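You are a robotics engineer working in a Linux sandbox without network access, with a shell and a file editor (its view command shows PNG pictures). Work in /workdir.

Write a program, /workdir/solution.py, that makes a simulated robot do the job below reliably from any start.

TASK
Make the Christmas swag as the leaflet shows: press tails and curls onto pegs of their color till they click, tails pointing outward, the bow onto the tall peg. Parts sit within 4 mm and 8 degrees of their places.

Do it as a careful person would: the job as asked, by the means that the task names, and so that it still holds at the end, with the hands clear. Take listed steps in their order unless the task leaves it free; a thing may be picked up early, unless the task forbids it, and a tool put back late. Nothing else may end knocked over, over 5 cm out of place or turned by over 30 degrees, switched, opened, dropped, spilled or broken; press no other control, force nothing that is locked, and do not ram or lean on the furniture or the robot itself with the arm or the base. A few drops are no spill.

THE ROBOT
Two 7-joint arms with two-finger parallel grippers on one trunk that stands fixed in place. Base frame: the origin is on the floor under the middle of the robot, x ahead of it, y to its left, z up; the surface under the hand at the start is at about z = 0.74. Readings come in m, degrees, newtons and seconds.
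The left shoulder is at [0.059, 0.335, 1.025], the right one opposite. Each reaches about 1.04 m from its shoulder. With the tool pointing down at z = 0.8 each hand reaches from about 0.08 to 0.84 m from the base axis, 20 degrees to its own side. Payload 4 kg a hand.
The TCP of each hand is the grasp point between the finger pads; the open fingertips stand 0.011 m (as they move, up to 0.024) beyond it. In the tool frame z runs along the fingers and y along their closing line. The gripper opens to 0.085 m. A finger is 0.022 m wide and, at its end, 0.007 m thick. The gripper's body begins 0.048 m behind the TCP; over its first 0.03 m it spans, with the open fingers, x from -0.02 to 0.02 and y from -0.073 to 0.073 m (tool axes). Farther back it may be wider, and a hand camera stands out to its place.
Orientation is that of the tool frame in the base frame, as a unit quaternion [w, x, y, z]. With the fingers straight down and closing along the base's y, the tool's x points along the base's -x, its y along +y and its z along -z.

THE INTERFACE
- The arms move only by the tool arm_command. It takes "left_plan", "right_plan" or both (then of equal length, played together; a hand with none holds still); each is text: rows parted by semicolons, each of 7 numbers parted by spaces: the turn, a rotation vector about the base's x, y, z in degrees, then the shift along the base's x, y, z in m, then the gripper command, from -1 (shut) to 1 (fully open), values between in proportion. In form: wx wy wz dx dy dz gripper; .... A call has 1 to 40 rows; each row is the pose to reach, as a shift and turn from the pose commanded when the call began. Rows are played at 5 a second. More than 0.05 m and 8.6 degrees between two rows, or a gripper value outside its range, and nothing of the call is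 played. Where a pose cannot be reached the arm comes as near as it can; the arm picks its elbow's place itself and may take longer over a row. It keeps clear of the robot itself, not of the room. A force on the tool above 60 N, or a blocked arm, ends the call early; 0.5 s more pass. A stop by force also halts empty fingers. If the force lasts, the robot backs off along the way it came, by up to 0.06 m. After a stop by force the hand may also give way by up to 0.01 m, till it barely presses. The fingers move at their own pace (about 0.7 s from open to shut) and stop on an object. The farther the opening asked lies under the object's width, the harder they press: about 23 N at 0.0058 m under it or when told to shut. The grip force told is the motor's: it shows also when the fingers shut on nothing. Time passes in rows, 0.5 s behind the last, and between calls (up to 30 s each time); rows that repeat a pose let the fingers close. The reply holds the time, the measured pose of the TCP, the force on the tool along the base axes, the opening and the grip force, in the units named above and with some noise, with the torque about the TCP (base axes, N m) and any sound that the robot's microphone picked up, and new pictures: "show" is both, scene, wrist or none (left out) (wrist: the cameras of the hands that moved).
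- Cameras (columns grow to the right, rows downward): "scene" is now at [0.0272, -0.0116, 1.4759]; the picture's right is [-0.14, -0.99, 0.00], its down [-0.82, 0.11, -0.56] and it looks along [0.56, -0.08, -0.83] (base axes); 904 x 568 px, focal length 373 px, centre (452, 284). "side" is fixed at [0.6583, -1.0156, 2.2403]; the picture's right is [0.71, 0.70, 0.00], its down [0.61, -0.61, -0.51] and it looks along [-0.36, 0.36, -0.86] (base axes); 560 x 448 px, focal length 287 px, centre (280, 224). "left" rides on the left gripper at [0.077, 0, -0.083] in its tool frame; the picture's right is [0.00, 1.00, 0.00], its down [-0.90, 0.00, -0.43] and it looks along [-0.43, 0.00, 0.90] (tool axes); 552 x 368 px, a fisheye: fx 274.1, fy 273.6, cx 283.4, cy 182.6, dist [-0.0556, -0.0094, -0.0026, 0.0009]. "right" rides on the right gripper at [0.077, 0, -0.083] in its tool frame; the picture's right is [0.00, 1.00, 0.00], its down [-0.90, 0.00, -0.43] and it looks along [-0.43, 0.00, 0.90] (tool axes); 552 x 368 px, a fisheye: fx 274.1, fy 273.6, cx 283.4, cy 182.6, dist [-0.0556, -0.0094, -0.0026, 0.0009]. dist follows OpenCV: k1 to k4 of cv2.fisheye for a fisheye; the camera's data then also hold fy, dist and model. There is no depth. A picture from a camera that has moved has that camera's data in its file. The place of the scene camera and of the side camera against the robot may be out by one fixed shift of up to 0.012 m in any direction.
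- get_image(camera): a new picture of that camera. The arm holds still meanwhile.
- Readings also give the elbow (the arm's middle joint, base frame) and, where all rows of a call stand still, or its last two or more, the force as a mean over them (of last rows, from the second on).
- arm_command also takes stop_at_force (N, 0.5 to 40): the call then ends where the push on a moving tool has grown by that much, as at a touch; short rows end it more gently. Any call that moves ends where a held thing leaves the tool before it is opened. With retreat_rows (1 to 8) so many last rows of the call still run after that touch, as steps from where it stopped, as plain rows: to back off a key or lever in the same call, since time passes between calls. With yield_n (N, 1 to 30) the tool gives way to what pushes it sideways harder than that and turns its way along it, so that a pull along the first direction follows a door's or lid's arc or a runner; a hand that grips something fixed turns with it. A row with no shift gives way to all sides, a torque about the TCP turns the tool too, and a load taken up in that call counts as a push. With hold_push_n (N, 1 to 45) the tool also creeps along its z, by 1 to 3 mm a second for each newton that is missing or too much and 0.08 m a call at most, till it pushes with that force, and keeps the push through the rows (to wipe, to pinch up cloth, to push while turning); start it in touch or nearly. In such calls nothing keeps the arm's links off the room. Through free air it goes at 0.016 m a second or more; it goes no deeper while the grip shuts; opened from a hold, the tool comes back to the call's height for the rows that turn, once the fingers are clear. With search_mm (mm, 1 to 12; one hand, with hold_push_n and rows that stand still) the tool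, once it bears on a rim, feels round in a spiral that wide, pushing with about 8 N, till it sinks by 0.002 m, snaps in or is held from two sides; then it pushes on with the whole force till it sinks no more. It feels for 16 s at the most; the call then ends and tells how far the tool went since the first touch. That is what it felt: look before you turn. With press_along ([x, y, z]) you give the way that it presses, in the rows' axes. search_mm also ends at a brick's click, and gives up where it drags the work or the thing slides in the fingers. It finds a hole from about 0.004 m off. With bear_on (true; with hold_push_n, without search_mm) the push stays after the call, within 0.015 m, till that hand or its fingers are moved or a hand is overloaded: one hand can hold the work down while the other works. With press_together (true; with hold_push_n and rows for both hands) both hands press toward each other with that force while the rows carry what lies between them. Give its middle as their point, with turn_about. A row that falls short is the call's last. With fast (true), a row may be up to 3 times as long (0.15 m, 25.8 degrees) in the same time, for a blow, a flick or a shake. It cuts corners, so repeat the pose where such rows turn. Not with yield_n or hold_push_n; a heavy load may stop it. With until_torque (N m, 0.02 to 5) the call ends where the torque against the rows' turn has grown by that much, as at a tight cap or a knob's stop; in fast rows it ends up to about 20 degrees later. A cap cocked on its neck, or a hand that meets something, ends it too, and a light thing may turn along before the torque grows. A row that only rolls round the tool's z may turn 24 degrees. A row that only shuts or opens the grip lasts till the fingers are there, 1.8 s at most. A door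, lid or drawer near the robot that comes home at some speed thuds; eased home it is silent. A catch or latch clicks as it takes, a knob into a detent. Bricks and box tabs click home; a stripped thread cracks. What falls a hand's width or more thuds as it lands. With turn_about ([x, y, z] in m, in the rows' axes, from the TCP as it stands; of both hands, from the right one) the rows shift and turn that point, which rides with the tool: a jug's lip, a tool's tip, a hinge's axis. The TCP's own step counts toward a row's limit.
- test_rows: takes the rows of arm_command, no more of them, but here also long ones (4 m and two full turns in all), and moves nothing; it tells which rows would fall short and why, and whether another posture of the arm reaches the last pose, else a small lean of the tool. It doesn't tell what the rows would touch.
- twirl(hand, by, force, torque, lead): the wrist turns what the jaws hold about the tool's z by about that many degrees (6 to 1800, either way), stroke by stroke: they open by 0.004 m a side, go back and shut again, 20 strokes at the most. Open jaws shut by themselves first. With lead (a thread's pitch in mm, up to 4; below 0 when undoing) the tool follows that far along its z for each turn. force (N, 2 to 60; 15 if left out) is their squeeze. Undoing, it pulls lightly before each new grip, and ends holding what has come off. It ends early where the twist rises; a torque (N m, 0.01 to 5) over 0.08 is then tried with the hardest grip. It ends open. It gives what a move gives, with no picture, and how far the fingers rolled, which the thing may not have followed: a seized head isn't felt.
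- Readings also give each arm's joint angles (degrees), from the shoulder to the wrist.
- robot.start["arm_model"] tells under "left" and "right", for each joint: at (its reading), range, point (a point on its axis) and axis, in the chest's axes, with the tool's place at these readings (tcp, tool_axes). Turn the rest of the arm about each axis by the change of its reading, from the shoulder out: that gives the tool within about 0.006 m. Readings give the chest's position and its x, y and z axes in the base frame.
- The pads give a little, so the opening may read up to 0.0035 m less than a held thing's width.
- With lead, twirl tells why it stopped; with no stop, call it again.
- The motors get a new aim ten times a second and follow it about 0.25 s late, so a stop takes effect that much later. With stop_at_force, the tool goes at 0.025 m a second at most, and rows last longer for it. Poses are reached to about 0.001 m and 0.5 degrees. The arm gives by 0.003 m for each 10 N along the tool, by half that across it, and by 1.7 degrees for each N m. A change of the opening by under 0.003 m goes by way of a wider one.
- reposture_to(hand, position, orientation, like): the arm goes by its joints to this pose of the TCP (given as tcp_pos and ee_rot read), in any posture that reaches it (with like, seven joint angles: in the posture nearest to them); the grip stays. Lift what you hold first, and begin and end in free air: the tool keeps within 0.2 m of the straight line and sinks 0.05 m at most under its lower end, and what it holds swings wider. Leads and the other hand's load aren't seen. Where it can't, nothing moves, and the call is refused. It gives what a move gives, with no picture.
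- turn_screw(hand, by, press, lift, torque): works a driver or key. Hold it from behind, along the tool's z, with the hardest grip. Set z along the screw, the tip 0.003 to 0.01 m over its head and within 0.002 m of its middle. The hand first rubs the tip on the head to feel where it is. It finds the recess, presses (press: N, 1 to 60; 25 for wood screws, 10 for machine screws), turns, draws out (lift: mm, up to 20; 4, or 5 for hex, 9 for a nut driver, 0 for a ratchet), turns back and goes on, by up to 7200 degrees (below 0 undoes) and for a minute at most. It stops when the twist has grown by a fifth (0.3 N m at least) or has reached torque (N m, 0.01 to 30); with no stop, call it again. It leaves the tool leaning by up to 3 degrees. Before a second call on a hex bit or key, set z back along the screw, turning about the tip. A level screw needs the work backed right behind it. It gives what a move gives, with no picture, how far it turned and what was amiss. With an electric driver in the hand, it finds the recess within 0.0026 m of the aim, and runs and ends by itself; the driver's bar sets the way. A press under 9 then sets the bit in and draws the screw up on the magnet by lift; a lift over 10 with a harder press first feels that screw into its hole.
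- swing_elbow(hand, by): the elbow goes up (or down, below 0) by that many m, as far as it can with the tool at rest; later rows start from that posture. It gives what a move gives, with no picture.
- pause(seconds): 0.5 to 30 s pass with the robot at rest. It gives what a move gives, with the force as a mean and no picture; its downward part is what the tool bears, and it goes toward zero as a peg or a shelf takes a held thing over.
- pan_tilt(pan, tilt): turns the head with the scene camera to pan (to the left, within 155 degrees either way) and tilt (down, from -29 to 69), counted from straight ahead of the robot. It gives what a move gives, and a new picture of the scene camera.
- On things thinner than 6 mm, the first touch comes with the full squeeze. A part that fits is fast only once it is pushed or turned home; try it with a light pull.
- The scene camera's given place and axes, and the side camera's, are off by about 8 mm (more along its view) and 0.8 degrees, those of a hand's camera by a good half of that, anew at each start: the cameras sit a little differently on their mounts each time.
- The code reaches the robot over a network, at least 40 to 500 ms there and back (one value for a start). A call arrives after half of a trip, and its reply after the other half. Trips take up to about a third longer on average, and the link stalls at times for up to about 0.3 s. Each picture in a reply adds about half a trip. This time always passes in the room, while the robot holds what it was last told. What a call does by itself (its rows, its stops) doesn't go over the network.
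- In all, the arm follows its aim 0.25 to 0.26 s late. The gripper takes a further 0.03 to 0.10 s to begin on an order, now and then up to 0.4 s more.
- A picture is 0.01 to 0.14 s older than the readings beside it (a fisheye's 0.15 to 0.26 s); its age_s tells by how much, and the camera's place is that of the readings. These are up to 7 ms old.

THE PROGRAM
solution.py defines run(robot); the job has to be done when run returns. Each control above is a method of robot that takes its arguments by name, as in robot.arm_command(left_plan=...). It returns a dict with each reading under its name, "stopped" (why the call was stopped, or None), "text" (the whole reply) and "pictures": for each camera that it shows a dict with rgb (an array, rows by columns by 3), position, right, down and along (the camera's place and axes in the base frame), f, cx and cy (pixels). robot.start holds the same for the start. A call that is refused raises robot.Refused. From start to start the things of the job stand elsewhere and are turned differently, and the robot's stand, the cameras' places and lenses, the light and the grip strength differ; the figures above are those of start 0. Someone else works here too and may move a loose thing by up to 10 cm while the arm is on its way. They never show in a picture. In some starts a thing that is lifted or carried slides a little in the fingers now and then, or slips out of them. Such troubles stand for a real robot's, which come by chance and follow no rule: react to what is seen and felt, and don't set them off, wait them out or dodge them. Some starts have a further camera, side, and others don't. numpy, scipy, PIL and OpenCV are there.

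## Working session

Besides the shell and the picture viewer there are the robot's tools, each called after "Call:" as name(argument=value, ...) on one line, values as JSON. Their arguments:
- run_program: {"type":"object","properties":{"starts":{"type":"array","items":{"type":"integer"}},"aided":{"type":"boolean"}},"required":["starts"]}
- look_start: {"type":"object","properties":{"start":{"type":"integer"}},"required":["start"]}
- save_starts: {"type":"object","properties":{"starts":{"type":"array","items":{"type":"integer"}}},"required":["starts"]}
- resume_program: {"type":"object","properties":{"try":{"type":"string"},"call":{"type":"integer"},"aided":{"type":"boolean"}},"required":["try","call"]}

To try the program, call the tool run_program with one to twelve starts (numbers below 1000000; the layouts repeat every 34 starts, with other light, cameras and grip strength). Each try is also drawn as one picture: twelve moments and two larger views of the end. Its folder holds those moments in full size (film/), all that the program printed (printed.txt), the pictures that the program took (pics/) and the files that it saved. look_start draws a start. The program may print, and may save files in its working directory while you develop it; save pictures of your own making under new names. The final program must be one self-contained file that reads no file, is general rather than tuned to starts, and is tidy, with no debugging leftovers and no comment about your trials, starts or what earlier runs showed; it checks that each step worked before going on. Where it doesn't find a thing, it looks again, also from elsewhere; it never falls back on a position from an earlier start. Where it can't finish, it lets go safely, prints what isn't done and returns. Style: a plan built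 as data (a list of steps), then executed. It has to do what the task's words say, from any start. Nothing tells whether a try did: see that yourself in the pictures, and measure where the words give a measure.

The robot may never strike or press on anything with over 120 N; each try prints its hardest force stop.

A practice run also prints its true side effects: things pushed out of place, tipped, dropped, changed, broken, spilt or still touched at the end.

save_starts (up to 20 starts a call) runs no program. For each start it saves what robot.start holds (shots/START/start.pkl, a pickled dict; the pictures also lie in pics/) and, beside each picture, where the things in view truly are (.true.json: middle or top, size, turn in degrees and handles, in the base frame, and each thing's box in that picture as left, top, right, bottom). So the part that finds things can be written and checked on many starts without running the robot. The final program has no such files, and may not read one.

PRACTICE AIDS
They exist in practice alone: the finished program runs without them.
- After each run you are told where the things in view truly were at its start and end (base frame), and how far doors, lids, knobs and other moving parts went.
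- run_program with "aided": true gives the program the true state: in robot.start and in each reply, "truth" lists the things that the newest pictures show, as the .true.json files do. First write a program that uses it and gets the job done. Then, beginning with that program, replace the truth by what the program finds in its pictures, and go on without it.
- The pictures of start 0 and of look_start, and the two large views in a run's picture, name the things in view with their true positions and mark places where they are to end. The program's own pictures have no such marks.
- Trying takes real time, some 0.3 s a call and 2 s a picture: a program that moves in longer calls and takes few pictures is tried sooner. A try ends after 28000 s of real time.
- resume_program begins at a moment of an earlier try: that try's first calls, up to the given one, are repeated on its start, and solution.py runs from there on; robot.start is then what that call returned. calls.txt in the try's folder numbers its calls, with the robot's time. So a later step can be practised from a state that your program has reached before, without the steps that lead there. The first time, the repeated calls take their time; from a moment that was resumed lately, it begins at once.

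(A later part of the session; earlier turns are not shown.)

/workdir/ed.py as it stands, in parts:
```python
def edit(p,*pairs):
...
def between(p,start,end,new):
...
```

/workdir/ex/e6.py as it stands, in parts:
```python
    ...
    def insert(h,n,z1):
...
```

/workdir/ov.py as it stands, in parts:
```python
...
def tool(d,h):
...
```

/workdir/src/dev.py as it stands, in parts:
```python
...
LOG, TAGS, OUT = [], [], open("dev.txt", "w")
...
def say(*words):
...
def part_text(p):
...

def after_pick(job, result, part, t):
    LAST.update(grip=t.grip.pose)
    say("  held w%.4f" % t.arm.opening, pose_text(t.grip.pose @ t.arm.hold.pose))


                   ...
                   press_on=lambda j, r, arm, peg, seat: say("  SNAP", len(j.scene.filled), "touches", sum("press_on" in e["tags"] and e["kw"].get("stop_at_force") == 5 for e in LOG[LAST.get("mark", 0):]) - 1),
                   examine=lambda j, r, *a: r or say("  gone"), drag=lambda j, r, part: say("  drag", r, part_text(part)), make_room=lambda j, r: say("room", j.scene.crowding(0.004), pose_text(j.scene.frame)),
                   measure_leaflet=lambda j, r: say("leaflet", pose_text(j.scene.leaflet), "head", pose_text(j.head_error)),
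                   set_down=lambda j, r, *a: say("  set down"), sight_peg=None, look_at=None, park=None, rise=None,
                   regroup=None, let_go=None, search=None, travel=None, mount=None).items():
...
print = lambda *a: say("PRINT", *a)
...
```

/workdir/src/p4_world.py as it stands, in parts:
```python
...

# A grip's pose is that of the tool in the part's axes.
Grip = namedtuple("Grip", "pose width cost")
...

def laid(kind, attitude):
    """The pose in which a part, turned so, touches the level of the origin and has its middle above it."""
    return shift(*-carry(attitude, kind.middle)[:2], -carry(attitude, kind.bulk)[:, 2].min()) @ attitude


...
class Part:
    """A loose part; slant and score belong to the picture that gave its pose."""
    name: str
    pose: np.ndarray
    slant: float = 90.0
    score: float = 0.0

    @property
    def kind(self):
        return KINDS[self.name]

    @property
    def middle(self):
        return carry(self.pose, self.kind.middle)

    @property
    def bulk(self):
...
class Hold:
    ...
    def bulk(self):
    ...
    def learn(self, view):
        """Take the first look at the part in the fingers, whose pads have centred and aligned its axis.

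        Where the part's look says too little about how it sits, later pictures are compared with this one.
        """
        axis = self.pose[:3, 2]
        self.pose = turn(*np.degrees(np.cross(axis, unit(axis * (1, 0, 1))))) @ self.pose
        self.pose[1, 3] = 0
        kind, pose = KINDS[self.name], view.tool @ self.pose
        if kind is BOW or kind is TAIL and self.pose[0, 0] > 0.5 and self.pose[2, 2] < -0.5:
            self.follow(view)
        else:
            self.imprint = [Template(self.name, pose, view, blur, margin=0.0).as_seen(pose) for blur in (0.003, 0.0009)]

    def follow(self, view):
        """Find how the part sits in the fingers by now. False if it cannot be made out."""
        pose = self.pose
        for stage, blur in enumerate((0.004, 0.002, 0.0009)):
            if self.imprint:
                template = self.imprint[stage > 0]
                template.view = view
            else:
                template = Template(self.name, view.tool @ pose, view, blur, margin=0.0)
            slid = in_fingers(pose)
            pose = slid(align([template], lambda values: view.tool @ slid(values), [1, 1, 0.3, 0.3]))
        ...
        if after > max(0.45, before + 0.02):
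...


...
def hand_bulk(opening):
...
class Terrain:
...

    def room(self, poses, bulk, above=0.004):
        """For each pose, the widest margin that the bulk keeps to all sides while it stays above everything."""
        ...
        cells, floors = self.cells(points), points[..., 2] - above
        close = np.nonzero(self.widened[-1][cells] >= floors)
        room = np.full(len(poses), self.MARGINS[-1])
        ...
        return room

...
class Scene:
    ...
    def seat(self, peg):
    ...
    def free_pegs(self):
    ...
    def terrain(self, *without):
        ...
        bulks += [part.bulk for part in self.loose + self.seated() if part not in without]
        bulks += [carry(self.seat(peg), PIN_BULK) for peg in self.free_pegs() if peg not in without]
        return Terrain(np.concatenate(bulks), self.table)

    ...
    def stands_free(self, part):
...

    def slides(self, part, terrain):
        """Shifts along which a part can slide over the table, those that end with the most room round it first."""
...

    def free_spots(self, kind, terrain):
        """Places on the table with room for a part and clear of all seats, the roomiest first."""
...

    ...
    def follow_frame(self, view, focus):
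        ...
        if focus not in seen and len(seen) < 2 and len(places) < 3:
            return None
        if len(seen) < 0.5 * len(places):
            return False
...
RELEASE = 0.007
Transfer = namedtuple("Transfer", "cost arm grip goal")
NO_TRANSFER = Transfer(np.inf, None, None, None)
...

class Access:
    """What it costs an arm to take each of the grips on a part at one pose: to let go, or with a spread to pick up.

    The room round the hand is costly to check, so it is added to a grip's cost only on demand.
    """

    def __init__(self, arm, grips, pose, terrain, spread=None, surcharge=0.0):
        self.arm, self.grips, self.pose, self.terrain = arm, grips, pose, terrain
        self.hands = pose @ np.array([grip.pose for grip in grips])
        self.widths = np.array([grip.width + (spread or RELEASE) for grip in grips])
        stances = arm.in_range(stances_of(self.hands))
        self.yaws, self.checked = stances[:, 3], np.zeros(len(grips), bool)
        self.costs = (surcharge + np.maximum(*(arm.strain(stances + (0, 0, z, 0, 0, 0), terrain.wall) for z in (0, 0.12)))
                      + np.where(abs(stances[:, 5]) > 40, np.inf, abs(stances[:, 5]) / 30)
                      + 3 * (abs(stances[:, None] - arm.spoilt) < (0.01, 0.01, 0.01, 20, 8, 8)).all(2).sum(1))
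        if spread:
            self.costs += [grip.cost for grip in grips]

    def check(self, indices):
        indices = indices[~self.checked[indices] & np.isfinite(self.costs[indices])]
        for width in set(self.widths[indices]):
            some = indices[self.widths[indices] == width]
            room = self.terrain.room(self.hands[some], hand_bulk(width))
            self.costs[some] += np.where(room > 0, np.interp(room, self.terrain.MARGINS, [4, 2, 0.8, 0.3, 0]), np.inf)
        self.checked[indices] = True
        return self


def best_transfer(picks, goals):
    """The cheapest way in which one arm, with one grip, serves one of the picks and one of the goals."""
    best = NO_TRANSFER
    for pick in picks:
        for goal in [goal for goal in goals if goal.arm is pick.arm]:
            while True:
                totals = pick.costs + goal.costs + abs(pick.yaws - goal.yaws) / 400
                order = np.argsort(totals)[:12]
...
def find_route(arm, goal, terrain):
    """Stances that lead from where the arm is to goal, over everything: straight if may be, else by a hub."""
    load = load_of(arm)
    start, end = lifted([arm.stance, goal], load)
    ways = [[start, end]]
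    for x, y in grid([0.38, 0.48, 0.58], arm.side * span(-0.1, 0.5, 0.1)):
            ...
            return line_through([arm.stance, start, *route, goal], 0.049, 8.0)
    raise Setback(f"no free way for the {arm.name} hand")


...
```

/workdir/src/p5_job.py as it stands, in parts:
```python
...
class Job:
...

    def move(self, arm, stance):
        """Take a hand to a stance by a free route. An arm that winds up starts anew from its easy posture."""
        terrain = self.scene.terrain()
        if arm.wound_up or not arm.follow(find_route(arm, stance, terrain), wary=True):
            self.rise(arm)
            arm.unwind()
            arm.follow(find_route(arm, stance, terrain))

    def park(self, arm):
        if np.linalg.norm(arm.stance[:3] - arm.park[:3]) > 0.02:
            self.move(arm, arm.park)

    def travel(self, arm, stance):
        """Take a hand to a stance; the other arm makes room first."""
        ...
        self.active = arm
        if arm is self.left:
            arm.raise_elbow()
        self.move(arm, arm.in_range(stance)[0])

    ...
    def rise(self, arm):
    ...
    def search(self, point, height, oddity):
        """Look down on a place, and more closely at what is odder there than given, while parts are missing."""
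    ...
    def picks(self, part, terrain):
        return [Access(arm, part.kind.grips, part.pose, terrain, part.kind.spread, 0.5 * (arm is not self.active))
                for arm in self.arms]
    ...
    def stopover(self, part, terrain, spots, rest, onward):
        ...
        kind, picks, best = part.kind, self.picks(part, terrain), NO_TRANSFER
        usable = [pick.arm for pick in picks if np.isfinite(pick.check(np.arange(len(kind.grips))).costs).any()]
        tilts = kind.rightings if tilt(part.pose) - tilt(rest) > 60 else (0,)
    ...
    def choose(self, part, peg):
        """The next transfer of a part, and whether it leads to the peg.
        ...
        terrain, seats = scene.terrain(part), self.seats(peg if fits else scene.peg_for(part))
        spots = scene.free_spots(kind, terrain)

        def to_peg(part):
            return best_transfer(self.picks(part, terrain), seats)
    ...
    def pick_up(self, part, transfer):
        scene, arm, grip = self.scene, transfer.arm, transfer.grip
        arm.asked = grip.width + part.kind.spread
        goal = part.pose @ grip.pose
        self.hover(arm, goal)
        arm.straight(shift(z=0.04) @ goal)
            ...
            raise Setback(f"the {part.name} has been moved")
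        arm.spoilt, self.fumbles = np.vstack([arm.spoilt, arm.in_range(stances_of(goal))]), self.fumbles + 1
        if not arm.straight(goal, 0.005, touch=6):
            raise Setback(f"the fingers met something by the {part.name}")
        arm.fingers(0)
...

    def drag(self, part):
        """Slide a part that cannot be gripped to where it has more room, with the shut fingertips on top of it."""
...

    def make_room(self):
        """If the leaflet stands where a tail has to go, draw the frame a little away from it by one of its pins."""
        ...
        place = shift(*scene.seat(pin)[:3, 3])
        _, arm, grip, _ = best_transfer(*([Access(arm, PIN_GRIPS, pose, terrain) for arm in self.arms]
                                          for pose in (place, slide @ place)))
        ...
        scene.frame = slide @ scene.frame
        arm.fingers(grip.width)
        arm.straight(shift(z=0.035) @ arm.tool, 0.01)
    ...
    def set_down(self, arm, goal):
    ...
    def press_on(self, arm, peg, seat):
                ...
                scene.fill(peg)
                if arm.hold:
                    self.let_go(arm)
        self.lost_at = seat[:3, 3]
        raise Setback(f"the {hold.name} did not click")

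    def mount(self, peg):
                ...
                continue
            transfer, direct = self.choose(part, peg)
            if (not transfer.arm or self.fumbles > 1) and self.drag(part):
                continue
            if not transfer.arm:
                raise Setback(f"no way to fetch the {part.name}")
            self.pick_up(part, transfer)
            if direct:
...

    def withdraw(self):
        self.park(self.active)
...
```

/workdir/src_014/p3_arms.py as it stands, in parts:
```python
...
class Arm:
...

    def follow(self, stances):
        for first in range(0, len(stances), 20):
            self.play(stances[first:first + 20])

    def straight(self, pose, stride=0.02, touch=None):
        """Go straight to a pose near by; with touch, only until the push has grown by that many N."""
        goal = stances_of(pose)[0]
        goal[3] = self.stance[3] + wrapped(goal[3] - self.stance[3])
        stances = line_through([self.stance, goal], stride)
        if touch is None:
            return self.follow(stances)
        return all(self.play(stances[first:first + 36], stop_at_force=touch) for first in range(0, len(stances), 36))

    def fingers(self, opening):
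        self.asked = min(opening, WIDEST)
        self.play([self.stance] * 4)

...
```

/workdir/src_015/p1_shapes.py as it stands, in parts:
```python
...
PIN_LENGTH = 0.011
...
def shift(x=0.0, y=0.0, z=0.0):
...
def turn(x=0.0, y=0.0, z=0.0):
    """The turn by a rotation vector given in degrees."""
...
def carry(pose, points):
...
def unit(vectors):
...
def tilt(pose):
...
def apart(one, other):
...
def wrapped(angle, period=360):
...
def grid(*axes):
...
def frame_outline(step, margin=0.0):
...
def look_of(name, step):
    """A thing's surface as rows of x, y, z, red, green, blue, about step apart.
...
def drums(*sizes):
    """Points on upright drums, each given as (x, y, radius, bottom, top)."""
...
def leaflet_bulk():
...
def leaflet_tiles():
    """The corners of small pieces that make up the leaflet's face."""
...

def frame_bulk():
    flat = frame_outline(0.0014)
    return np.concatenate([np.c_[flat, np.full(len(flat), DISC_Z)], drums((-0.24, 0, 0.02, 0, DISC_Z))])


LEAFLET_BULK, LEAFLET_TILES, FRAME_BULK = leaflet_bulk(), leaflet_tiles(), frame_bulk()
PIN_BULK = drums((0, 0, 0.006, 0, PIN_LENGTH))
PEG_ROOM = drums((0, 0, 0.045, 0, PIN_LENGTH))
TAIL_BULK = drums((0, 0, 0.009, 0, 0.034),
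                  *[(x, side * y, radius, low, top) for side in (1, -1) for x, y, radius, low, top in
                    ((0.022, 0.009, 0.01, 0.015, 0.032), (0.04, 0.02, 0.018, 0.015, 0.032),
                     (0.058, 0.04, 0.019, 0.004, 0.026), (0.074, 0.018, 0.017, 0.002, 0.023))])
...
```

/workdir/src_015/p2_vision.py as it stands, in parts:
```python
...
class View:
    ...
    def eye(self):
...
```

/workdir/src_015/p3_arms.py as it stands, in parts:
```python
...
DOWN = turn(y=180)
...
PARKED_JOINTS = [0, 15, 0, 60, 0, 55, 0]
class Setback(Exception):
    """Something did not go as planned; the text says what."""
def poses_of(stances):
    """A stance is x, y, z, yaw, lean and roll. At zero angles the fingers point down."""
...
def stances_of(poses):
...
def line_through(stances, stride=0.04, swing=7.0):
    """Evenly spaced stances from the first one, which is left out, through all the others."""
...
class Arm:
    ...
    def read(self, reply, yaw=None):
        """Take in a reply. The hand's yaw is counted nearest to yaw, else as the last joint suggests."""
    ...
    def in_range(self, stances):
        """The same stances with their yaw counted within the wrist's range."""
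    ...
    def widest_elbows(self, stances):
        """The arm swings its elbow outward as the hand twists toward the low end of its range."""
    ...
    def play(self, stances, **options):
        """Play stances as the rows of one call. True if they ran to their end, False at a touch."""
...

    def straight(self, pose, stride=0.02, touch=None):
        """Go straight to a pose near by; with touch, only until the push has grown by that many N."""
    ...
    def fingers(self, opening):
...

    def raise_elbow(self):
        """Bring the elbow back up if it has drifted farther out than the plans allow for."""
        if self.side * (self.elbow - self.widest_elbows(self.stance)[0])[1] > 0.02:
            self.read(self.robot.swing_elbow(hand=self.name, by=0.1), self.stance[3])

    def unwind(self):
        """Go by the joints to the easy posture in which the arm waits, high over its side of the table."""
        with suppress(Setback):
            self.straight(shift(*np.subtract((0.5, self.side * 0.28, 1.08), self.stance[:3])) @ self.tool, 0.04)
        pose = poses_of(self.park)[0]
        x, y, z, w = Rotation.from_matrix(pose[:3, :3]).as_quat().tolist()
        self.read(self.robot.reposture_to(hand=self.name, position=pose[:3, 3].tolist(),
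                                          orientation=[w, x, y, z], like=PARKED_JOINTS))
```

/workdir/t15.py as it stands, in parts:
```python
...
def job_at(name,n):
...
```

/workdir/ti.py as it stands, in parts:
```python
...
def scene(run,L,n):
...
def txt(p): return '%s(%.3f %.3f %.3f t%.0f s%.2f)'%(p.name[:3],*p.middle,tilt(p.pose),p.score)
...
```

```bash
cd /workdir && cat > /tmp/e3.py <<'EOF'
from ed import *
between('p1_shapes.py','def frame_bulk():',None,'''def frame_bulk():
    flat = frame_outline(0.0014)
    return np.concatenate([np.c_[flat, np.full(len(flat), 0.005)], drums((-0.24, 0, 0.02, 0, 0.005))])


LEAFLET_BULK, LEAFLET_TILES, FRAME_BULK = leaflet_bulk(), leaflet_tiles(), frame_bulk()
PEG_ROOM = drums((0, 0, 0.045, 0, PIN_LENGTH))
TAIL_BULK = np.concatenate([drums((0, 0, 0.009, 0, 0.034)), look_of("dotted tail", 0.0013)[:, :3] + (0, 0, 0.001)])
CURL_BULK = drums((0, 0, 0.017, 0, 0.014), (0, 0, 0.026, 0.014, 0.078))
BOW_BULK = drums((0, 0, 0.016, 0, 0.093), (0, 0, 0.077, 0.008, 0.048), (0, 0, 0.055, 0.048, 0.074))
''')
between('p4_world.py','# A grip\'s pose is','def laid(','''# A grip's pose is that of the tool in the part's axes. The fingers come at it opened by spread more than its width.
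Grip = namedtuple("Grip", "pose width spread cost")
Kind = namedtuple("Kind", [
    "bulk", "middle", "radius",
    "turns",     # the turns about its axis with which it may sit on a peg
    "least",     # the lowest score at which it counts as seen
    "grips",
    "rescues",   # further grips, just good enough to lift it out of a tight place
    "rests",     # the attitudes in which it lies on a bare table, upright first
    "tumbles",   # attitudes in which it may lean on other things
    "rightings"  # tilts from which it falls upright when it is let go
])


def toward(z, yaw, lean, back, aside=0.0):
    """The tool, pointing at this height on a part's axis, with the TCP back from there and aside along its x."""
    return shift(z=z) @ turn(z=yaw) @ turn(y=lean) @ shift(aside, 0, back) @ DOWN


def end_to_end(length, back, spread, bearings):
    """Grips from the side that close along a part's axis."""
    return [Grip(toward(length / 2, yaw, 90, back) @ turn(z=roll), length, spread, 4.0)
            for yaw in bearings for roll in (90, -90)]


def socket_grip(lean, yaw, spread, skew=0, raised=0.0, ahead=0.0):
    """Across a tail's socket from above, with the pads just short of the ribbon.

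    A yaw of 180 puts the hand's camera on the ribbon's side, from where it sees the tail slide.
    Pads that close farther ahead, on the root of the ribbon, wedge the tail along till they reach the socket.
    """
    pose = shift(ahead + 0.003) @ toward(0.028, skew, lean, raised + 0.005 + 0.00026 * max(0, -lean), -0.011)
    return Grip(pose @ turn(z=yaw), 0.016, spread,
                (180 - yaw) / 45 + max(0, lean) / 40 + abs(skew) / 8 + 200 * (raised + ahead))


def tail_grips():
    """Across the socket's tube: from above, or from behind and below."""
    above = [socket_grip(lean, yaw, 0.024) for lean in range(-40, 41, 10) for yaw in (0, 180)]
    below = [Grip(toward(0.012, 0, lean, 0.0145) @ turn(z=yaw), 0.016, 0.024, 1.0)
             for lean in (*range(-210, -120, 15), *range(-120, -89, 5)) for yaw in (0, 180)]
    return above + below


def tail_rescues():
    ways = grid(range(-60, 46, 15), (0, 180))
    narrow = [socket_grip(*way, 0.01, skew, raised)
              for way in ways for skew in range(-30, 31, 15) for raised in (0, 0.007, 0.014)]
    wedging = [socket_grip(*way, 2 * ahead + 0.02, raised=raised, ahead=ahead)
               for way in ways for ahead in (0.015, 0.028) for raised in (0, 0.007)]
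    below = [Grip(toward(0.012, yaw, lean, back) @ turn(z=roll), 0.016, 0.01, 1 + 100 * back)
             for yaw in range(-60, 61, 30) for lean in range(-210, -74, 15) for back in (0.0145, 0.02)
             for roll in (0, 180)]
    return narrow + wedging + below + end_to_end(0.034, 0.0145, 0.014, range(45, 316, 15))


def curl_grips():
    """Round the rolls: at their top, or at their middle from the side. Between other curls, with the fingertips."""
    full = [Grip(toward(np.interp(abs(lean), [0, 45, 75], [0.072, 0.06, 0.052]), yaw, lean,
                        np.interp(abs(lean), [15, 75], [0, 0.006])), 0.052, 0.014, abs(wrapped(yaw, 90)) / 150)
            for lean in range(-120, 121, 15) for yaw in range(0, 360, 15)]
    return full + [Grip(toward(0.083, yaw, 0, 0), 0.052, 0.014, 1.5) for yaw in range(0, 360, 15)]


def curl_rescues():
    return [Grip(toward(z, yaw, lean, back), 0.052, 0.008, 1 + 100 * back)
            for z in (0.026, 0.04, 0.055, 0.07) for back in (0.008, 0.016)
            for yaw in range(0, 360, 15) for lean in range(-165, 181, 15)
            if 0.016 < z + (back - 0.015) * np.cos(np.radians(lean)) < 0.074 and (abs(lean) > 45 or z > 0.06)
            and (abs(lean) < 135 or z < 0.03)] + end_to_end(0.078, 0.016, 0.007, range(0, 360, 15))


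def bow_grips(leans, spread):
    """By the topmost loop, along it or across it."""
    return [Grip(toward(0.083, yaw, lean, 0.015 + 0.00015 * abs(lean)), 0.022 if yaw % 180 else 0.030, spread,
                 0.5 if yaw % 180 else 0.0) for lean in leans for yaw in range(0, 360, 90)]


def tipped(tilts, sides):
    return [turn(y=angle) @ turn(z=side) for angle in tilts for side in sides]


TAIL = Kind(TAIL_BULK, (0.043, 0, 0.02), 0.062, (0,), 0.6, tail_grips(), tail_rescues(),
            [np.eye(4), turn(y=169)], tipped((40, 90, 135), range(0, 360, 45)), (0, 40, 50, 58))
CURL = Kind(CURL_BULK, (0, 0, 0.045), 0.03, (0, 90, 180, 270), 0.55, curl_grips(), curl_rescues(),
            [np.eye(4), turn(y=90)], tipped((30, 60, 90, 120, 150, 180), (0, 45, 135)), (0,))
BOW = Kind(BOW_BULK, (0, 0, 0.05), 0.077, (0,), 0.6, bow_grips(range(-40, 41, 10), 0.022),
           bow_grips(range(-60, 61, 10), 0.012), [np.eye(4)], tipped((25, 50), range(0, 360, 45)), (0,))
KINDS = {"dotted tail": TAIL, "striped tail": TAIL, "jute curl": CURL, "red curl": CURL, "bow": BOW}
PIN_GRIPS = [Grip(toward(0.027, yaw, 0, 0), 0.005, 0.015, 0.0) for yaw in (-90, 90)]


''')
between('p4_world.py','''    @property
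    def top(self):''','''    @property
    def sure''','')
between('p4_world.py','    def slides(','    def free_spots','')
between('p4_world.py','    def room(self, poses','        close = np.nonzero','''    def under(self, poses, bulk):
        """The cells under the bulk's points at each pose, and the heights of these points."""
        points = (np.float32(poses[:, :3, :3]) @ np.float32(bulk.T) + np.float32(poses[:, :3, 3:])).swapaxes(1, 2)
        return self.cells(points), points[..., 2]

    def intrusion(self, poses, bulk):
        """For each pose, the summed depth of those points of the bulk that lie inside something."""
        cells, heights = self.under(poses, bulk)
        return np.maximum(self.heights.ravel()[cells] - heights, 0).sum(1)

    def room(self, poses, bulk, above=0.004):
        """For each pose, the widest margin that the bulk keeps to all sides while it stays above everything."""
        cells, heights = self.under(poses, bulk)
        floors = heights - above
''')
between('p4_world.py','class Access:','def best_transfer','''class Access:
    """What it costs an arm to take each of the grips on a part at one pose, to pick it up or to let it go.

    The room round the hand is costly to check, so it is added to a grip's cost only on demand.
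    """

    def __init__(self, arm, grips, pose, terrain, picking=False, surcharge=0.0):
        self.arm, self.grips, self.pose, self.terrain = arm, grips, pose, terrain
        self.hands = pose @ np.array([grip.pose for grip in grips])
        self.widths = np.array([grip.width + (grip.spread if picking else RELEASE) for grip in grips])
        stances = arm.in_range(stances_of(self.hands))
        self.yaws, self.checked = stances[:, 3], np.zeros(len(grips), bool)
        strain = np.maximum(*(arm.strain(stances + (0, 0, z, 0, 0, 0), terrain.wall) for z in (0, 0.12)))
        self.costs = (surcharge + strain + np.where(abs(stances[:, 5]) > 40, np.inf, abs(stances[:, 5]) / 30)
                      + 3 * (abs(stances[:, None] - arm.spoilt) < (0.01, 0.01, 0.01, 20, 8, 8)).all(2).sum(1))
        if picking:
            self.costs += [grip.cost for grip in grips]

    def check(self, indices=None, daring=False):
        """Add the cost of the room round the hand. If daring, the fingers may graze things, at a price."""
        indices = np.arange(len(self.grips)) if indices is None else indices
        indices = indices[~self.checked[indices] & np.isfinite(self.costs[indices])]
        for width in set(self.widths[indices]):
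            some = indices[self.widths[indices] == width]
            room = self.terrain.room(self.hands[some], hand_bulk(width))
            grazing = 7 + 100 * self.terrain.intrusion(self.hands[some], hand_bulk(width)) if daring else np.inf
            self.costs[some] += np.where(room > 0, np.interp(room, self.terrain.MARGINS, [4, 2, 0.8, 0.3, 0]), grazing)
        self.checked[indices] = True
        return self

    def cheapest(self):
        return Transfer(self.costs.min(), self.arm, self.grips[self.costs.argmin()], self.pose)


''')
edit('p4_world.py',
'''        axis = self.pose[:3, 2]
        self.pose = turn(*np.degrees(np.cross(axis, unit(axis * (1, 0, 1))))) @ self.pose
        self.pose[1, 3] = 0
''','''        axis = self.pose[:3, 2]
        if abs(axis[1]) < 0.7:
            self.pose = turn(*np.degrees(np.cross(axis, unit(axis * (1, 0, 1))))) @ self.pose
            self.pose[1, 3] = 0
''',
'''        bulks += [carry(self.seat(peg), PIN_BULK) for peg in self.free_pegs() if peg not in without]
''','''        bulks += [carry(self.frame @ shift(peg.x, peg.y), look_of(peg.colour, 0.0013)[:, :3])
                  for peg in self.free_pegs() if peg not in without]
''',
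'''straight if may be, else by a hub."""''','''straight if may be, else by a hub.

    None if there is no such way.
    """''',
'''    raise Setback(f"no free way for the {arm.name} hand")
''','''    return None
''')
between('p3_arms.py','    def follow(self','    def straight','''    def follow(self, stances):
        for first in range(0, len(stances), 12):
            self.play(stances[first:first + 12])
        return True

    def roam(self, stances, wary=False):
        """Follow a long way with an eye on the elbow. If wary, leave off and return False once the arm has wound up."""
        for first in range(0, len(stances), 10):
            if wary and self.wound_up:
                return False
            if self.side > 0 and self.elbow[1] > self.widest_elbows(self.stance)[0, 1] + 0.02:
                self.raise_elbow()
            self.play(stances[first:first + 10])
        return True

''')
between('p3_arms.py','    def raise_elbow',None,'''    def raise_elbow(self):
        with suppress(self.robot.Refused):
            self.read(self.robot.swing_elbow(hand=self.name, by=0.15), self.stance[3])

    def unwind(self):
        """Go by the joints to the easy posture in which the arm waits, high over its side of the table."""
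        pose = poses_of(self.park)[0]
        x, y, z, w = Rotation.from_matrix(pose[:3, :3]).as_quat().tolist()
        for attempt, place in enumerate([(0.5, 0.25, 1.08), (0.5, 0.1, 1.1), (0.6, 0.3, 1.15)]):
            yaw = self.side * 180 if attempt else self.stance[3]
            with suppress(Setback):
                self.roam(line_through([self.stance, np.r_[np.multiply(place, (1, self.side, 1)), yaw, 0, 0]]))
            with suppress(self.robot.Refused):
                return self.read(self.robot.reposture_to(hand=self.name, position=pose[:3, 3].tolist(),
                                                         orientation=[w, x, y, z], like=PARKED_JOINTS))
            self.raise_elbow()
        raise Setback(f"the {self.name} arm does not find its easy posture")
''')
between('p5_job.py','    def move(self','    def park','''    def move(self, arm, stance):
        """Take a hand to a stance by a free route. An arm that is in a fix starts anew from its easy posture."""
        terrain = self.scene.terrain()
        route = find_route(arm, stance, terrain)
        if route is None or not arm.roam(route, wary=True):
            self.rise(arm)
            arm.unwind()
            route = find_route(arm, stance, terrain)
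            if route is None:
                raise Setback(f"no free way for the {arm.name} hand")
            arm.roam(route)

''')
between('p5_job.py','    def drag(self','    def make_room','''    def put_aside(self, arm):
        """Set the held part down on a free spot: upright if may be, else as it lies at rest or as it is held."""
        hold, terrain = arm.hold, self.scene.terrain()
        kind, as_held = KINDS[hold.name], arm.tool @ hold.pose
        grip = Grip(np.linalg.inv(hold.pose), hold.width, 0, 0)
        attitudes = [(tilt(rest) / 12, rest) for rest in kind.rests + tipped(kind.rightings[1:], [0])]
        releases = [(cost, laid(kind, rest)) for cost, rest in attitudes + [(16, shift(*-as_held[:3, 3]) @ as_held)]]
        goals = [Access(arm, [grip], spot @ turn(z=angle) @ release, terrain, surcharge=cost + 3 * apart(spot, arm.tool))
                 for spot in self.scene.free_spots(kind, terrain) for angle in range(0, 360, 45)
                 for cost, release in releases]
        self.set_down(arm, min((goal.check().cheapest() for goal in goals), key=cost_of).goal)

    def rescue(self, part):
        """Lift a part out of a tight place with any grip that the fingers may find room for."""
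        terrain = self.scene.terrain(part)
        transfer = min((Access(arm, part.kind.grips + part.kind.rescues, part.pose, terrain, picking=True)
                        .check(daring=True).cheapest() for arm in self.arms), key=cost_of)
        if transfer.cost > 80:
            raise Setback(f"no way to fetch the {part.name}")
        self.pick_up(part, transfer)
        self.put_aside(transfer.arm)

''')
between('p5_job.py','''        if arm.hold:
            kind, terrain = KINDS''','    def withdraw','''        if arm.hold:
            self.put_aside(arm)

''')
edit('p5_job.py','''        if arm is self.left:
            arm.raise_elbow()
''','',
'terrain, part.kind.spread, 0.5 *','terrain, True, 0.5 *',
'pick.check(np.arange(len(kind.grips))).costs','pick.check().costs',
'''        spots = scene.free_spots(kind, terrain)

''','''        spots = scene.free_spots(kind, terrain if scene.stands_free(part) else scene.terrain())

''',
'''        arm.asked = grip.width + part.kind.spread
        goal = part.pose @ grip.pose
''','''        arm.asked, goal = grip.width + grip.spread, part.pose @ grip.pose
        arm.spoilt = np.vstack([arm.spoilt, arm.in_range(stances_of(goal))])
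''',
'''        arm.spoilt, self.fumbles = np.vstack([arm.spoilt, arm.in_range(stances_of(goal))]), self.fumbles + 1
        if not arm.straight(goal, 0.005, touch=6):
''','''        self.fumbles += 1
        if not arm.straight(goal, 0.005, touch=6) and arm.tool[2, 3] > goal[2, 3] + 0.009:
''',
'''        _, arm, grip, _ = best_transfer(*([Access(arm, PIN_GRIPS, pose, terrain) for''','''        _, arm, grip, _ = best_transfer(*([Access(arm, PIN_GRIPS, pose, terrain, True) for''',
'''        arm.asked = grip.width
''','''        arm.asked = grip.width + grip.spread
''','arm.fingers(grip.width)','arm.fingers(grip.width + grip.spread)',
'''            transfer, direct = self.choose(part, peg)
            if (not transfer.arm or self.fumbles > 1) and self.drag(part):
                continue
            if not transfer.arm:
                raise Setback(f"no way to fetch the {part.name}")
''','''            transfer, direct = self.choose(part, peg) if self.fumbles < 2 else (NO_TRANSFER, False)
            if not transfer.arm:
                self.rescue(part)
                continue
''')
edit('dev.py','drag=lambda j, r, part: say("  drag", r, part_text(part)),','rescue=None, put_aside=None,',
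'''def after_pick(''','''_pick_up = Job.pick_up


def pick_up(job, part, t):
    if "rescue" in TAGS:
        say("  RESCUE", t.arm.name[0], "c%.1f" % t.cost, "w%.0f+%.0f" % (1000 * t.grip.width, 1000 * t.grip.spread), np.round(1000 * t.grip.pose[:3, 3]).astype(int), np.round(stances_of(t.grip.pose)[0, 3:]).astype(int))
    return _pick_up(job, part, t)


Job.pick_up = pick_up


def after_pick(''','say("  set down")','say("  set down", part_text(j.scene.loose[-1]) if "put_aside" in TAGS else "")')
EOF
python3 - <<'EOF'
import sys;sys.path.insert(0,'/workdir');exec(open('/tmp/e3.py').read())
EOF
cat > t21.py <<'EOF'
# rescue planning on logged states
from t15 import *
print(len(TAIL.rescues),len(CURL.rescues),len(TAIL_BULK),laid(TAIL,TAIL.rests[1])[2,3],laid(TAIL,TAIL.rests[0])[2,3])
for a in sys.argv[1:]:
    nm,n=a.split(':');n=int(n);job,L,run=job_at(nm,n+8);sc=job.scene
    line=[l for l in open(run+'/dev.txt') if ' #%d '%n in l and 'choose' in l][0];xy=np.array(re.search(r'\(([-\d.]+) ([-\d.]+)',line).groups(),float)
    k=n+1
    while 'state' not in L[k]: k+=1
    sc.loose=[Part(*p) for p in L[k]['state']['loose']];part=min(sc.loose,key=lambda p:np.hypot(*(p.pose[:2,3]-xy)));part.pose[:2,3]=xy
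    t0=time.time();tr,_=job.choose(part,sc.free_pegs()[0]);t1=time.time();ter=sc.terrain(part)
    out=[]
    for arm in job.arms:
        A=Access(arm,part.kind.grips+part.kind.rescues,part.pose,ter,True).check(daring=True)
        for i in np.argsort(A.costs)[:2]:
            g=A.grips[i]
            if np.isfinite(A.costs[i]): out.append((A.costs[i],'%s c%.1f r%.0f w%.0f+%.0f %s %s'%(arm.name[0],A.costs[i],1000*ter.room(A.hands[[i]],hand_bulk(A.widths[i]))[0],g.width*1000,g.spread*1000,np.round(1000*g.pose[:3,3]).astype(int),np.round(stances_of(g.pose)[0,3:]).astype(int))))
    print(a,txt(part),'regular %.1f (%.0fs)'%(tr.cost,t1-t0),'|',*[o[1]+';' for o in sorted(out)[:2]])
EOF
python3 t21.py 015_22:164 015_15:151 015_11:134 015_32:288 015_32:405 015_32:663 015_0:225 015_17:227 015_17:432 015_9:285 015_9:791 015_2:1199 015_29:775 015_30:275
```

```text
542 2640 6496 0.03897562730752727 0.0
015_22:164 dot(0.305 0.732 0.760 t0 s0.92) regular inf (0s) | l c12.6 r2 w16+10 [ 3  0 50] [165 -30   0]; l c13.4 r2 w16+10 [ 9  0 49] [-180  -45    0];
015_15:151 dot(0.354 0.771 0.760 t0 s0.91) regular inf (0s) | l c8.8 r4 w16+10 [ 3  0 50] [-180  -30    0]; l c9.0 r4 w16+50 [11  0 38] [-180  -30    0];
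015_11:134 dot(0.272 0.523 0.760 t0 s0.89) regular inf (0s) | l c8.6 r8 w16+10 [-7  5 33] [150   0   0]; l c9.9 r8 w16+10 [-7  5 40] [150   0   0];
015_32:288 jut(0.496 0.164 0.768 t92 s0.84) regular inf (0s) | l c2.2 r14 w52+8 [-6  6 26] [135 -90 180]; r c2.2 r14 w52+8 [-6  6 26] [135  90   0];
015_32:405 jut(0.564 0.166 0.774 t78 s0.74) regular 14.2 (7s) | l c2.6 r14 w52+8 [ 7  4 42] [-150  -75    0]; l c2.8 r8 w52+8 [ 5  5 42] [-135  -75    0];
015_32:663 jut(0.572 0.165 0.771 t92 s0.78) regular inf (0s) | l c2.8 r8 w52+8 [-8  2 40] [165 -90 180]; l c3.0 r8 w52+8 [-8  2 40] [165  90   0];
pics 386 entries 385
015_0:225 dot(0.658 0.030 0.769 t12 s0.92) regular inf (0s) | l c6.8 r4 w16+50 [ 3  0 41] [-180   15    0]; r c6.8 r4 w16+50 [ 3  0 41] [-180   15    0];
015_17:227 str(0.411 -0.104 0.768 t5 s0.93) regular inf (0s) | r c5.2 r4 w16+50 [ 7  0 33] [-180    0    0]; r c5.5 r4 w16+10 [-8 -3 40] [-165    0    0];
015_17:432 str(0.381 0.188 0.774 t25 s0.92) regular inf (0s) | l c3.3 r8 w16+10 [-5  0 42] [-180  -15    0]; r c3.3 r8 w16+10 [-5  0 42] [-180  -15    0];
015_9:285 dot(0.472 0.018 0.769 t12 s0.89) regular 20.8 (2s) | l c4.9 r24 w16+10 [-8  0 47] [-180    0    0]; r c5.0 r24 w16+10 [-8  0 47] [-180    0    0];
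015_9:791 red(0.637 -0.163 0.765 t88 s0.87) regular inf (1s) | r c4.0 r8 w52+8 [ 0 16 70] [90 90  0]; r c4.2 r14 w52+8 [ 0 15 74] [90 75  0];
015_2:1199 red(0.521 -0.226 0.766 t90 s0.72) regular inf (0s) | r c6.6 r2 w52+8 [-16   0  70] [180  90   0]; r c7.5 r2 w52+8 [-15   0  74] [180  75   0];
pics 355 entries 354
015_29:775 red(0.568 -0.708 0.765 t95 s0.87) regular inf (6s) | r c0.7 r24 w52+14 [-3  5 52] [120  90   0]; r c0.7 r24 w52+14 [-3  5 50] [-60  75 180];Traceback (most recent call last):
  File "/workdir/t21.py", line 8, in <module>
    while 'state' not in L[k]: k+=1
                         ~^^^
KeyError: 307
```

```bash
cd /workdir; ls; wc -l src/*; cat build.sh; cat ex/x15.py; cat src/dev.py
```

```text
ba.py
build.sh
cal0.pkl
cal10.pkl
cal2.py
cal8.pkl
cm.py
cm2.py
cm3.py
cm4.py
curlfit.pkl
curlq.npy
curls.pkl
d.sh
dist.pkl
ed.py
elbow.pkl
er.py
ex
fake.py
fitcurl.py
geo.py
gs.py
jl.py
lg.py
ly.py
ly2.py
lying.pkl
maps.pkl
mkascii.py
mkmaps.py
mont.py
ov.py
pf.py
pics
prof.py
pv.py
rows.pkl
runs
s.py
scene1.pkl
scenes.pkl
scenes2.pkl
shots
solution.py
src
src_013
src_014
src_015
start0
sw.py
sweep.pkl
sweep.py
t1.py
t10.py
t11.py
t12.py
t13.py
t14.py
t15.py
t16.py
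t17.py
t18.py
t19.py
t2.py
t20.py
t21.py
t3.py
t4.py
t5.py
t6.py
t7.py
t8.py
t9.py
th.py
ti.py
tr.py
v
   173 src/dev.py
    14 src/head.py
   170 src/p0_maps.py
   257 src/p1_shapes.py
   360 src/p2_vision.py
   208 src/p3_arms.py
   559 src/p4_world.py
   502 src/p5_job.py
  2243 total
#!/bin/bash
# ./build.sh [dev [LIMIT]]
cd /workdir/src
{ cat head.py p0_maps.py; for f in p1_shapes p2_vision p3_arms p4_world p5_job; do [ $f = p1_shapes ] && echo || { echo; echo; }; cat $f.py; done
  if [ "$1" = dev ]; then cat dev.py; echo "LIMIT = ${2:-99}"; [ -n "$3" ] && cat $3; fi; } > ../solution.py
python3 -c "import ast;ast.parse(open('/workdir/solution.py').read())" && wc -l ../solution.py
KEYS = {(0.5066, 0.1967, 1.04): 0, (0.4565, 0.2949, 1.0722): 1, (0.4889, 0.2376, 1.0659): 2, (0.4871, 0.2407, 1.0579): 3, (0.4869, 0.2416, 1.0001): 4, (0.4494, 0.0963, 1.0716): 5, (0.4743, 0.2659, 1.0664): 6, (0.5077, 0.4133, 1.0384): 7, (0.4953, 0.2237, 1.0505): 8, (0.437, 0.1429, 1.0729): 9, (0.5289, 0.369, 1.0573): 10, (0.5114, 0.1839, 1.0349): 11, (0.5201, 0.4448, 1.0639): 12, (0.5208, 0.1553, 1.0): 13, (0.5057, 0.1995, 1.0137): 14, (0.5087, 0.4412, 1.069): 15, (0.5205, 0.3499, 1.0301): 16, (0.5055, 0.1991, 0.9851): 17, (0.5231, 0.1474, 0.9792): 18, (0.4817, 0.2516, 1.0456): 19, (0.4914, 0.2318, 1.0508): 20, (0.4567, 0.2948, 1.0492): 21, (0.4279, 0.3355, 1.0815): 22, (0.4702, 0.2727, 1.0364): 23, (0.4992, 0.2149, 0.9791): 24, (0.5271, 0.1322, 0.999): 25, (0.5008, 0.3581, 1.0073): 26, (0.525, 0.3426, 0.9821): 27, (0.4891, 0.2372, 1.0194): 28, (0.4382, 0.1393, 1.0646): 29, (0.4762, 0.2616, 1.0732): 30, (0.4244, 0.1769, 1.0725): 31, (0.4962, 0.2206, 0.9956): 32, (0.4298, 0.1633, 1.0561): 33}

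DROPS = {0: 0.35, 2: 0.35, 17: 0.35, 29: 0.35, 30: 0.35, 9: 0.35}
_plan, _press, _follow = plan_for, Job.press_on, Arm.follow


def plan_for(job):
    here = np.array(job.robot.start["left_tcp_pos"])
    s = KEYS[min(KEYS, key=lambda k: np.linalg.norm(here - k))]
    LAST.update(layout=s, rng=np.random.default_rng(s + 1000), p=DROPS.get(s, 0))
    say("LAYOUT", s, LAST["p"])
    return _plan(job)


def press_on(job, arm, peg, seat):
    first = arm.hold.name == "bow" and not LAST.get("bow") and LAST["p"]
    LAST["drop"] = LAST["rng"].random() < LAST["p"] or first
    LAST["bow"] = LAST.get("bow") or first
    return _press(job, arm, peg, seat)


def follow(arm, stances, wary=False):
    if LAST.get("drop") and arm.hold and len(stances) > 5:
        LAST["drop"] = False
        k = LAST["rng"].integers(1, len(stances) - 2)
        _follow(arm, stances[:k])
        hold, arm.hold = arm.hold, None
        arm.asked = hold.width + 0.02
        _follow(arm, stances[k:k + 3])
        arm.fingers(0)
        say("  DROPPED", hold.name, np.round(arm.tool[:3, 3], 3), arm.opening)
        if arm.opening > 0.005:
            arm.fingers(WIDEST)
            arm.fingers(0)
        raise Setback(f"the {hold.name} slipped out of the fingers")
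    return _follow(arm, stances, wary)


Job.press_on, Arm.follow = press_on, follow


# ================================================================ development add-on
import pickle, time, traceback, inspect
LOG, TAGS, OUT = [], [], open("dev.txt", "w")
BEGAN, REAL = time.time(), 4500
LAST = {"clock": 0, "n": 0}


def say(*words):
    OUT.write("%6.1f #%d " % (LAST["clock"], LAST["n"]) + " ".join(str(w) for w in words) + "\n")
    OUT.flush()


class Stop(Exception):
    pass


class Spy:
    def __init__(self, robot):
        self._r, self.start, self.Refused = robot, robot.start, robot.Refused
        LOG.append({"n": 0, "tags": (), **{k: v for k, v in robot.start.items() if k != "pictures"}})

    def __getattr__(self, name):
        def call(**kw):
            t0 = time.time()
            try:
                reply = getattr(self._r, name)(**kw)
            except self._r.Refused as e:
                say("REFUSED", name, str(e)[:200], str(kw)[:200])
                LAST["refused"] = LAST.get("refused", 0) + 1
                if LAST["refused"] > 3:
                    raise Stop()
                raise
            LAST["n"] += 1
            if time.time() - BEGAN > REAL:
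                raise Stop()
            LAST["clock"] = reply.get("clock", LAST["clock"])
            entry = {k: v for k, v in reply.items() if k != "pictures"}
            entry.update(real=time.time() - BEGAN, took=time.time() - t0, cpu=time.process_time(), n=LAST["n"], call=name, kw=kw, tags=tuple(TAGS),
                         cams={c: {k: v for k, v in p.items() if k != "rgb"} for c, p in (reply.get("pictures") or {}).items()})
            LOG.append(entry)
            if name in ("swing_elbow", "reposture_to"):
                say("  ", name, kw["hand"], LOG[-2][kw["hand"] + "_joint angles"], reply[kw["hand"] + "_joint angles"])
            if reply.get("stopped") and "as much as" not in reply["stopped"] or "out of reach" in reply["text"] or reply.get("heard") not in (None, "snap"):
                say("!!", name, reply.get("stopped"), reply.get("heard"), [l for l in reply["text"].split("\n") if "reach" in l])
            return reply
        return call


def pose_text(T):
    return "(%.4f %.4f %.4f y%.1f t%.0f)" % (*T[:3, 3], heading(T), tilt(T))


def traced(cls, name, after=None):
    plain = getattr(cls, name)

    def wrapper(self, *a, **k):
        TAGS.append(name)
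        try:
            result = plain(self, *a, **k)
        finally:
            TAGS.pop()
        if after:
            after(self, result, *a)
        return result
    setattr(cls, name, wrapper)


def after_picture(job, view, arm):
    s = job.scene
    LOG[-1]["state"] = dict(arm=arm.name, mount=arm.mount.copy(), tool=view.tool, table=s.table.copy(), frame=s.frame.copy(),
                            leaflet=s.leaflet.copy(), filled=[tuple(p) for p in s.filled], opening=arm.opening,
                            loose=[(p.name, p.pose.copy(), p.slant, p.score) for p in s.loose],
                            hold=arm.hold and (arm.hold.name, arm.hold.pose.copy(), arm.hold.width))


def part_text(p):
    return "%s%s s%.2f" % (p.name[:3], pose_text(p.pose), p.score)


def after_choose(job, result, part, peg):
    t, direct = result
    if not t.arm:
        return say("  choose NONE", part_text(part))
    a, b = t.arm.in_range(stances_of(np.array([part.pose @ t.grip.pose, t.goal @ t.grip.pose])))
    say("  choose", t.arm.name[0], part_text(part), "c%.1f" % t.cost,
        "tw", t.arm.twists(np.array([a, b])).round(), "ln", a[4].round(), b[4].round(),
        "" if direct else "STAGE " + pose_text(t.goal))


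def after_identify(job, result, arm, names, point):
    near = [p for p in job.scene.loose if np.hypot(*(p.middle - point)[:2]) < 0.08]
    say("  identify", [n[:3] for n in names], np.round(point[:2], 3), *[part_text(p) for p in near])


def after_check(job, result, arm, view, peg=None):
    if peg or result is False:
        say("  frame", result, pose_text(job.scene.frame), arm.hold and pose_text(LAST["grip"] @ arm.hold.pose))


_pick_up = Job.pick_up


def pick_up(job, part, t):
    if "rescue" in TAGS:
        say("  RESCUE", t.arm.name[0], "c%.1f" % t.cost, "w%.0f+%.0f" % (1000 * t.grip.width, 1000 * t.grip.spread), np.round(1000 * t.grip.pose[:3, 3]).astype(int), np.round(stances_of(t.grip.pose)[0, 3:]).astype(int))
    return _pick_up(job, part, t)


Job.pick_up = pick_up


def after_pick(job, result, part, t):
    LAST.update(grip=t.grip.pose)
    say("  held w%.4f" % t.arm.opening, pose_text(t.grip.pose @ t.arm.hold.pose))


for _n, _a in dict(picture=after_picture, choose=after_choose, identify=after_identify, check_frame=after_check, pick_up=after_pick,
                   calibrate=lambda j, r, arm: say("calibrated", arm.name, (arm.mount[:3, 3] * 1000).round(1), Rotation.from_matrix(arm.mount[:3, :3]).as_rotvec(degrees=True).round(2), pose_text(j.scene.frame)),
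                   measure_table=lambda j, r: say("table", j.scene.table.ravel(), "leaflet", pose_text(j.scene.leaflet)),
                   find_scene=lambda j, r: say("scene", j.scene.table.ravel(), pose_text(j.scene.frame)),
                   take_stock=lambda j, r: say("stock", len(j.scene.loose), "short", dict(j.scene.shortage())),
                   seek_frame=lambda j, r: say("  sought", pose_text(j.scene.frame)),
                   press_on=lambda j, r, arm, peg, seat: say("  SNAP", len(j.scene.filled), "touches", sum("press_on" in e["tags"] and e["kw"].get("stop_at_force") == 5 for e in LOG[LAST.get("mark", 0):]) - 1),
                   examine=lambda j, r, *a: r or say("  gone"), rescue=None, put_aside=None, make_room=lambda j, r: say("room", j.scene.crowding(0.004), pose_text(j.scene.frame)),
                   measure_leaflet=lambda j, r: say("leaflet", pose_text(j.scene.leaflet), "head", pose_text(j.head_error)),
                   set_down=lambda j, r, *a: say("  set down", part_text(j.scene.loose[-1]) if "put_aside" in TAGS else ""), sight_peg=None, look_at=None, park=None, rise=None,
                   regroup=None, let_go=None, search=None, travel=None, mount=None).items():
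    traced(Job, _n, _a)

_carry_out = Job.carry_out


def carry_out(self, step):
    say("STEP", step.what)
    LAST["mark"] = len(LOG)
    LAST["job"] = self
    if len(self.scene.filled if self.scene else ()) >= LIMIT and "press" in step.what:
        raise Stop()
    return _carry_out(self, step)


Job.carry_out = carry_out
_setback = Setback.__init__


def setback(self, text):
    say("SETBACK", text)
    LAST["setbacks"] = LAST.get("setbacks", 0) + 1
    if LAST["setbacks"] > 24:
        raise Stop()
    _setback(self, text)


Setback.__init__ = setback
_run, _print = run, print
print = lambda *a: say("PRINT", *a)


def run(robot):
    began = time.time()
    try:
        _run(Spy(robot))
    except Stop:
        say("STOPPED")
    except Exception:
        say("CRASH", traceback.format_exc())
        _print("CRASH", traceback.format_exc()[-400:])
    finally:
        pickle.dump(LOG, open("log.pkl", "wb"))
        text = open("dev.txt").read()
        _print("snaps", text.count("SNAP"), "setbacks", text.count("SETBACK"), "clock", LAST["clock"], "real", round(time.time() - began), "cpu", round(time.process_time()))
```

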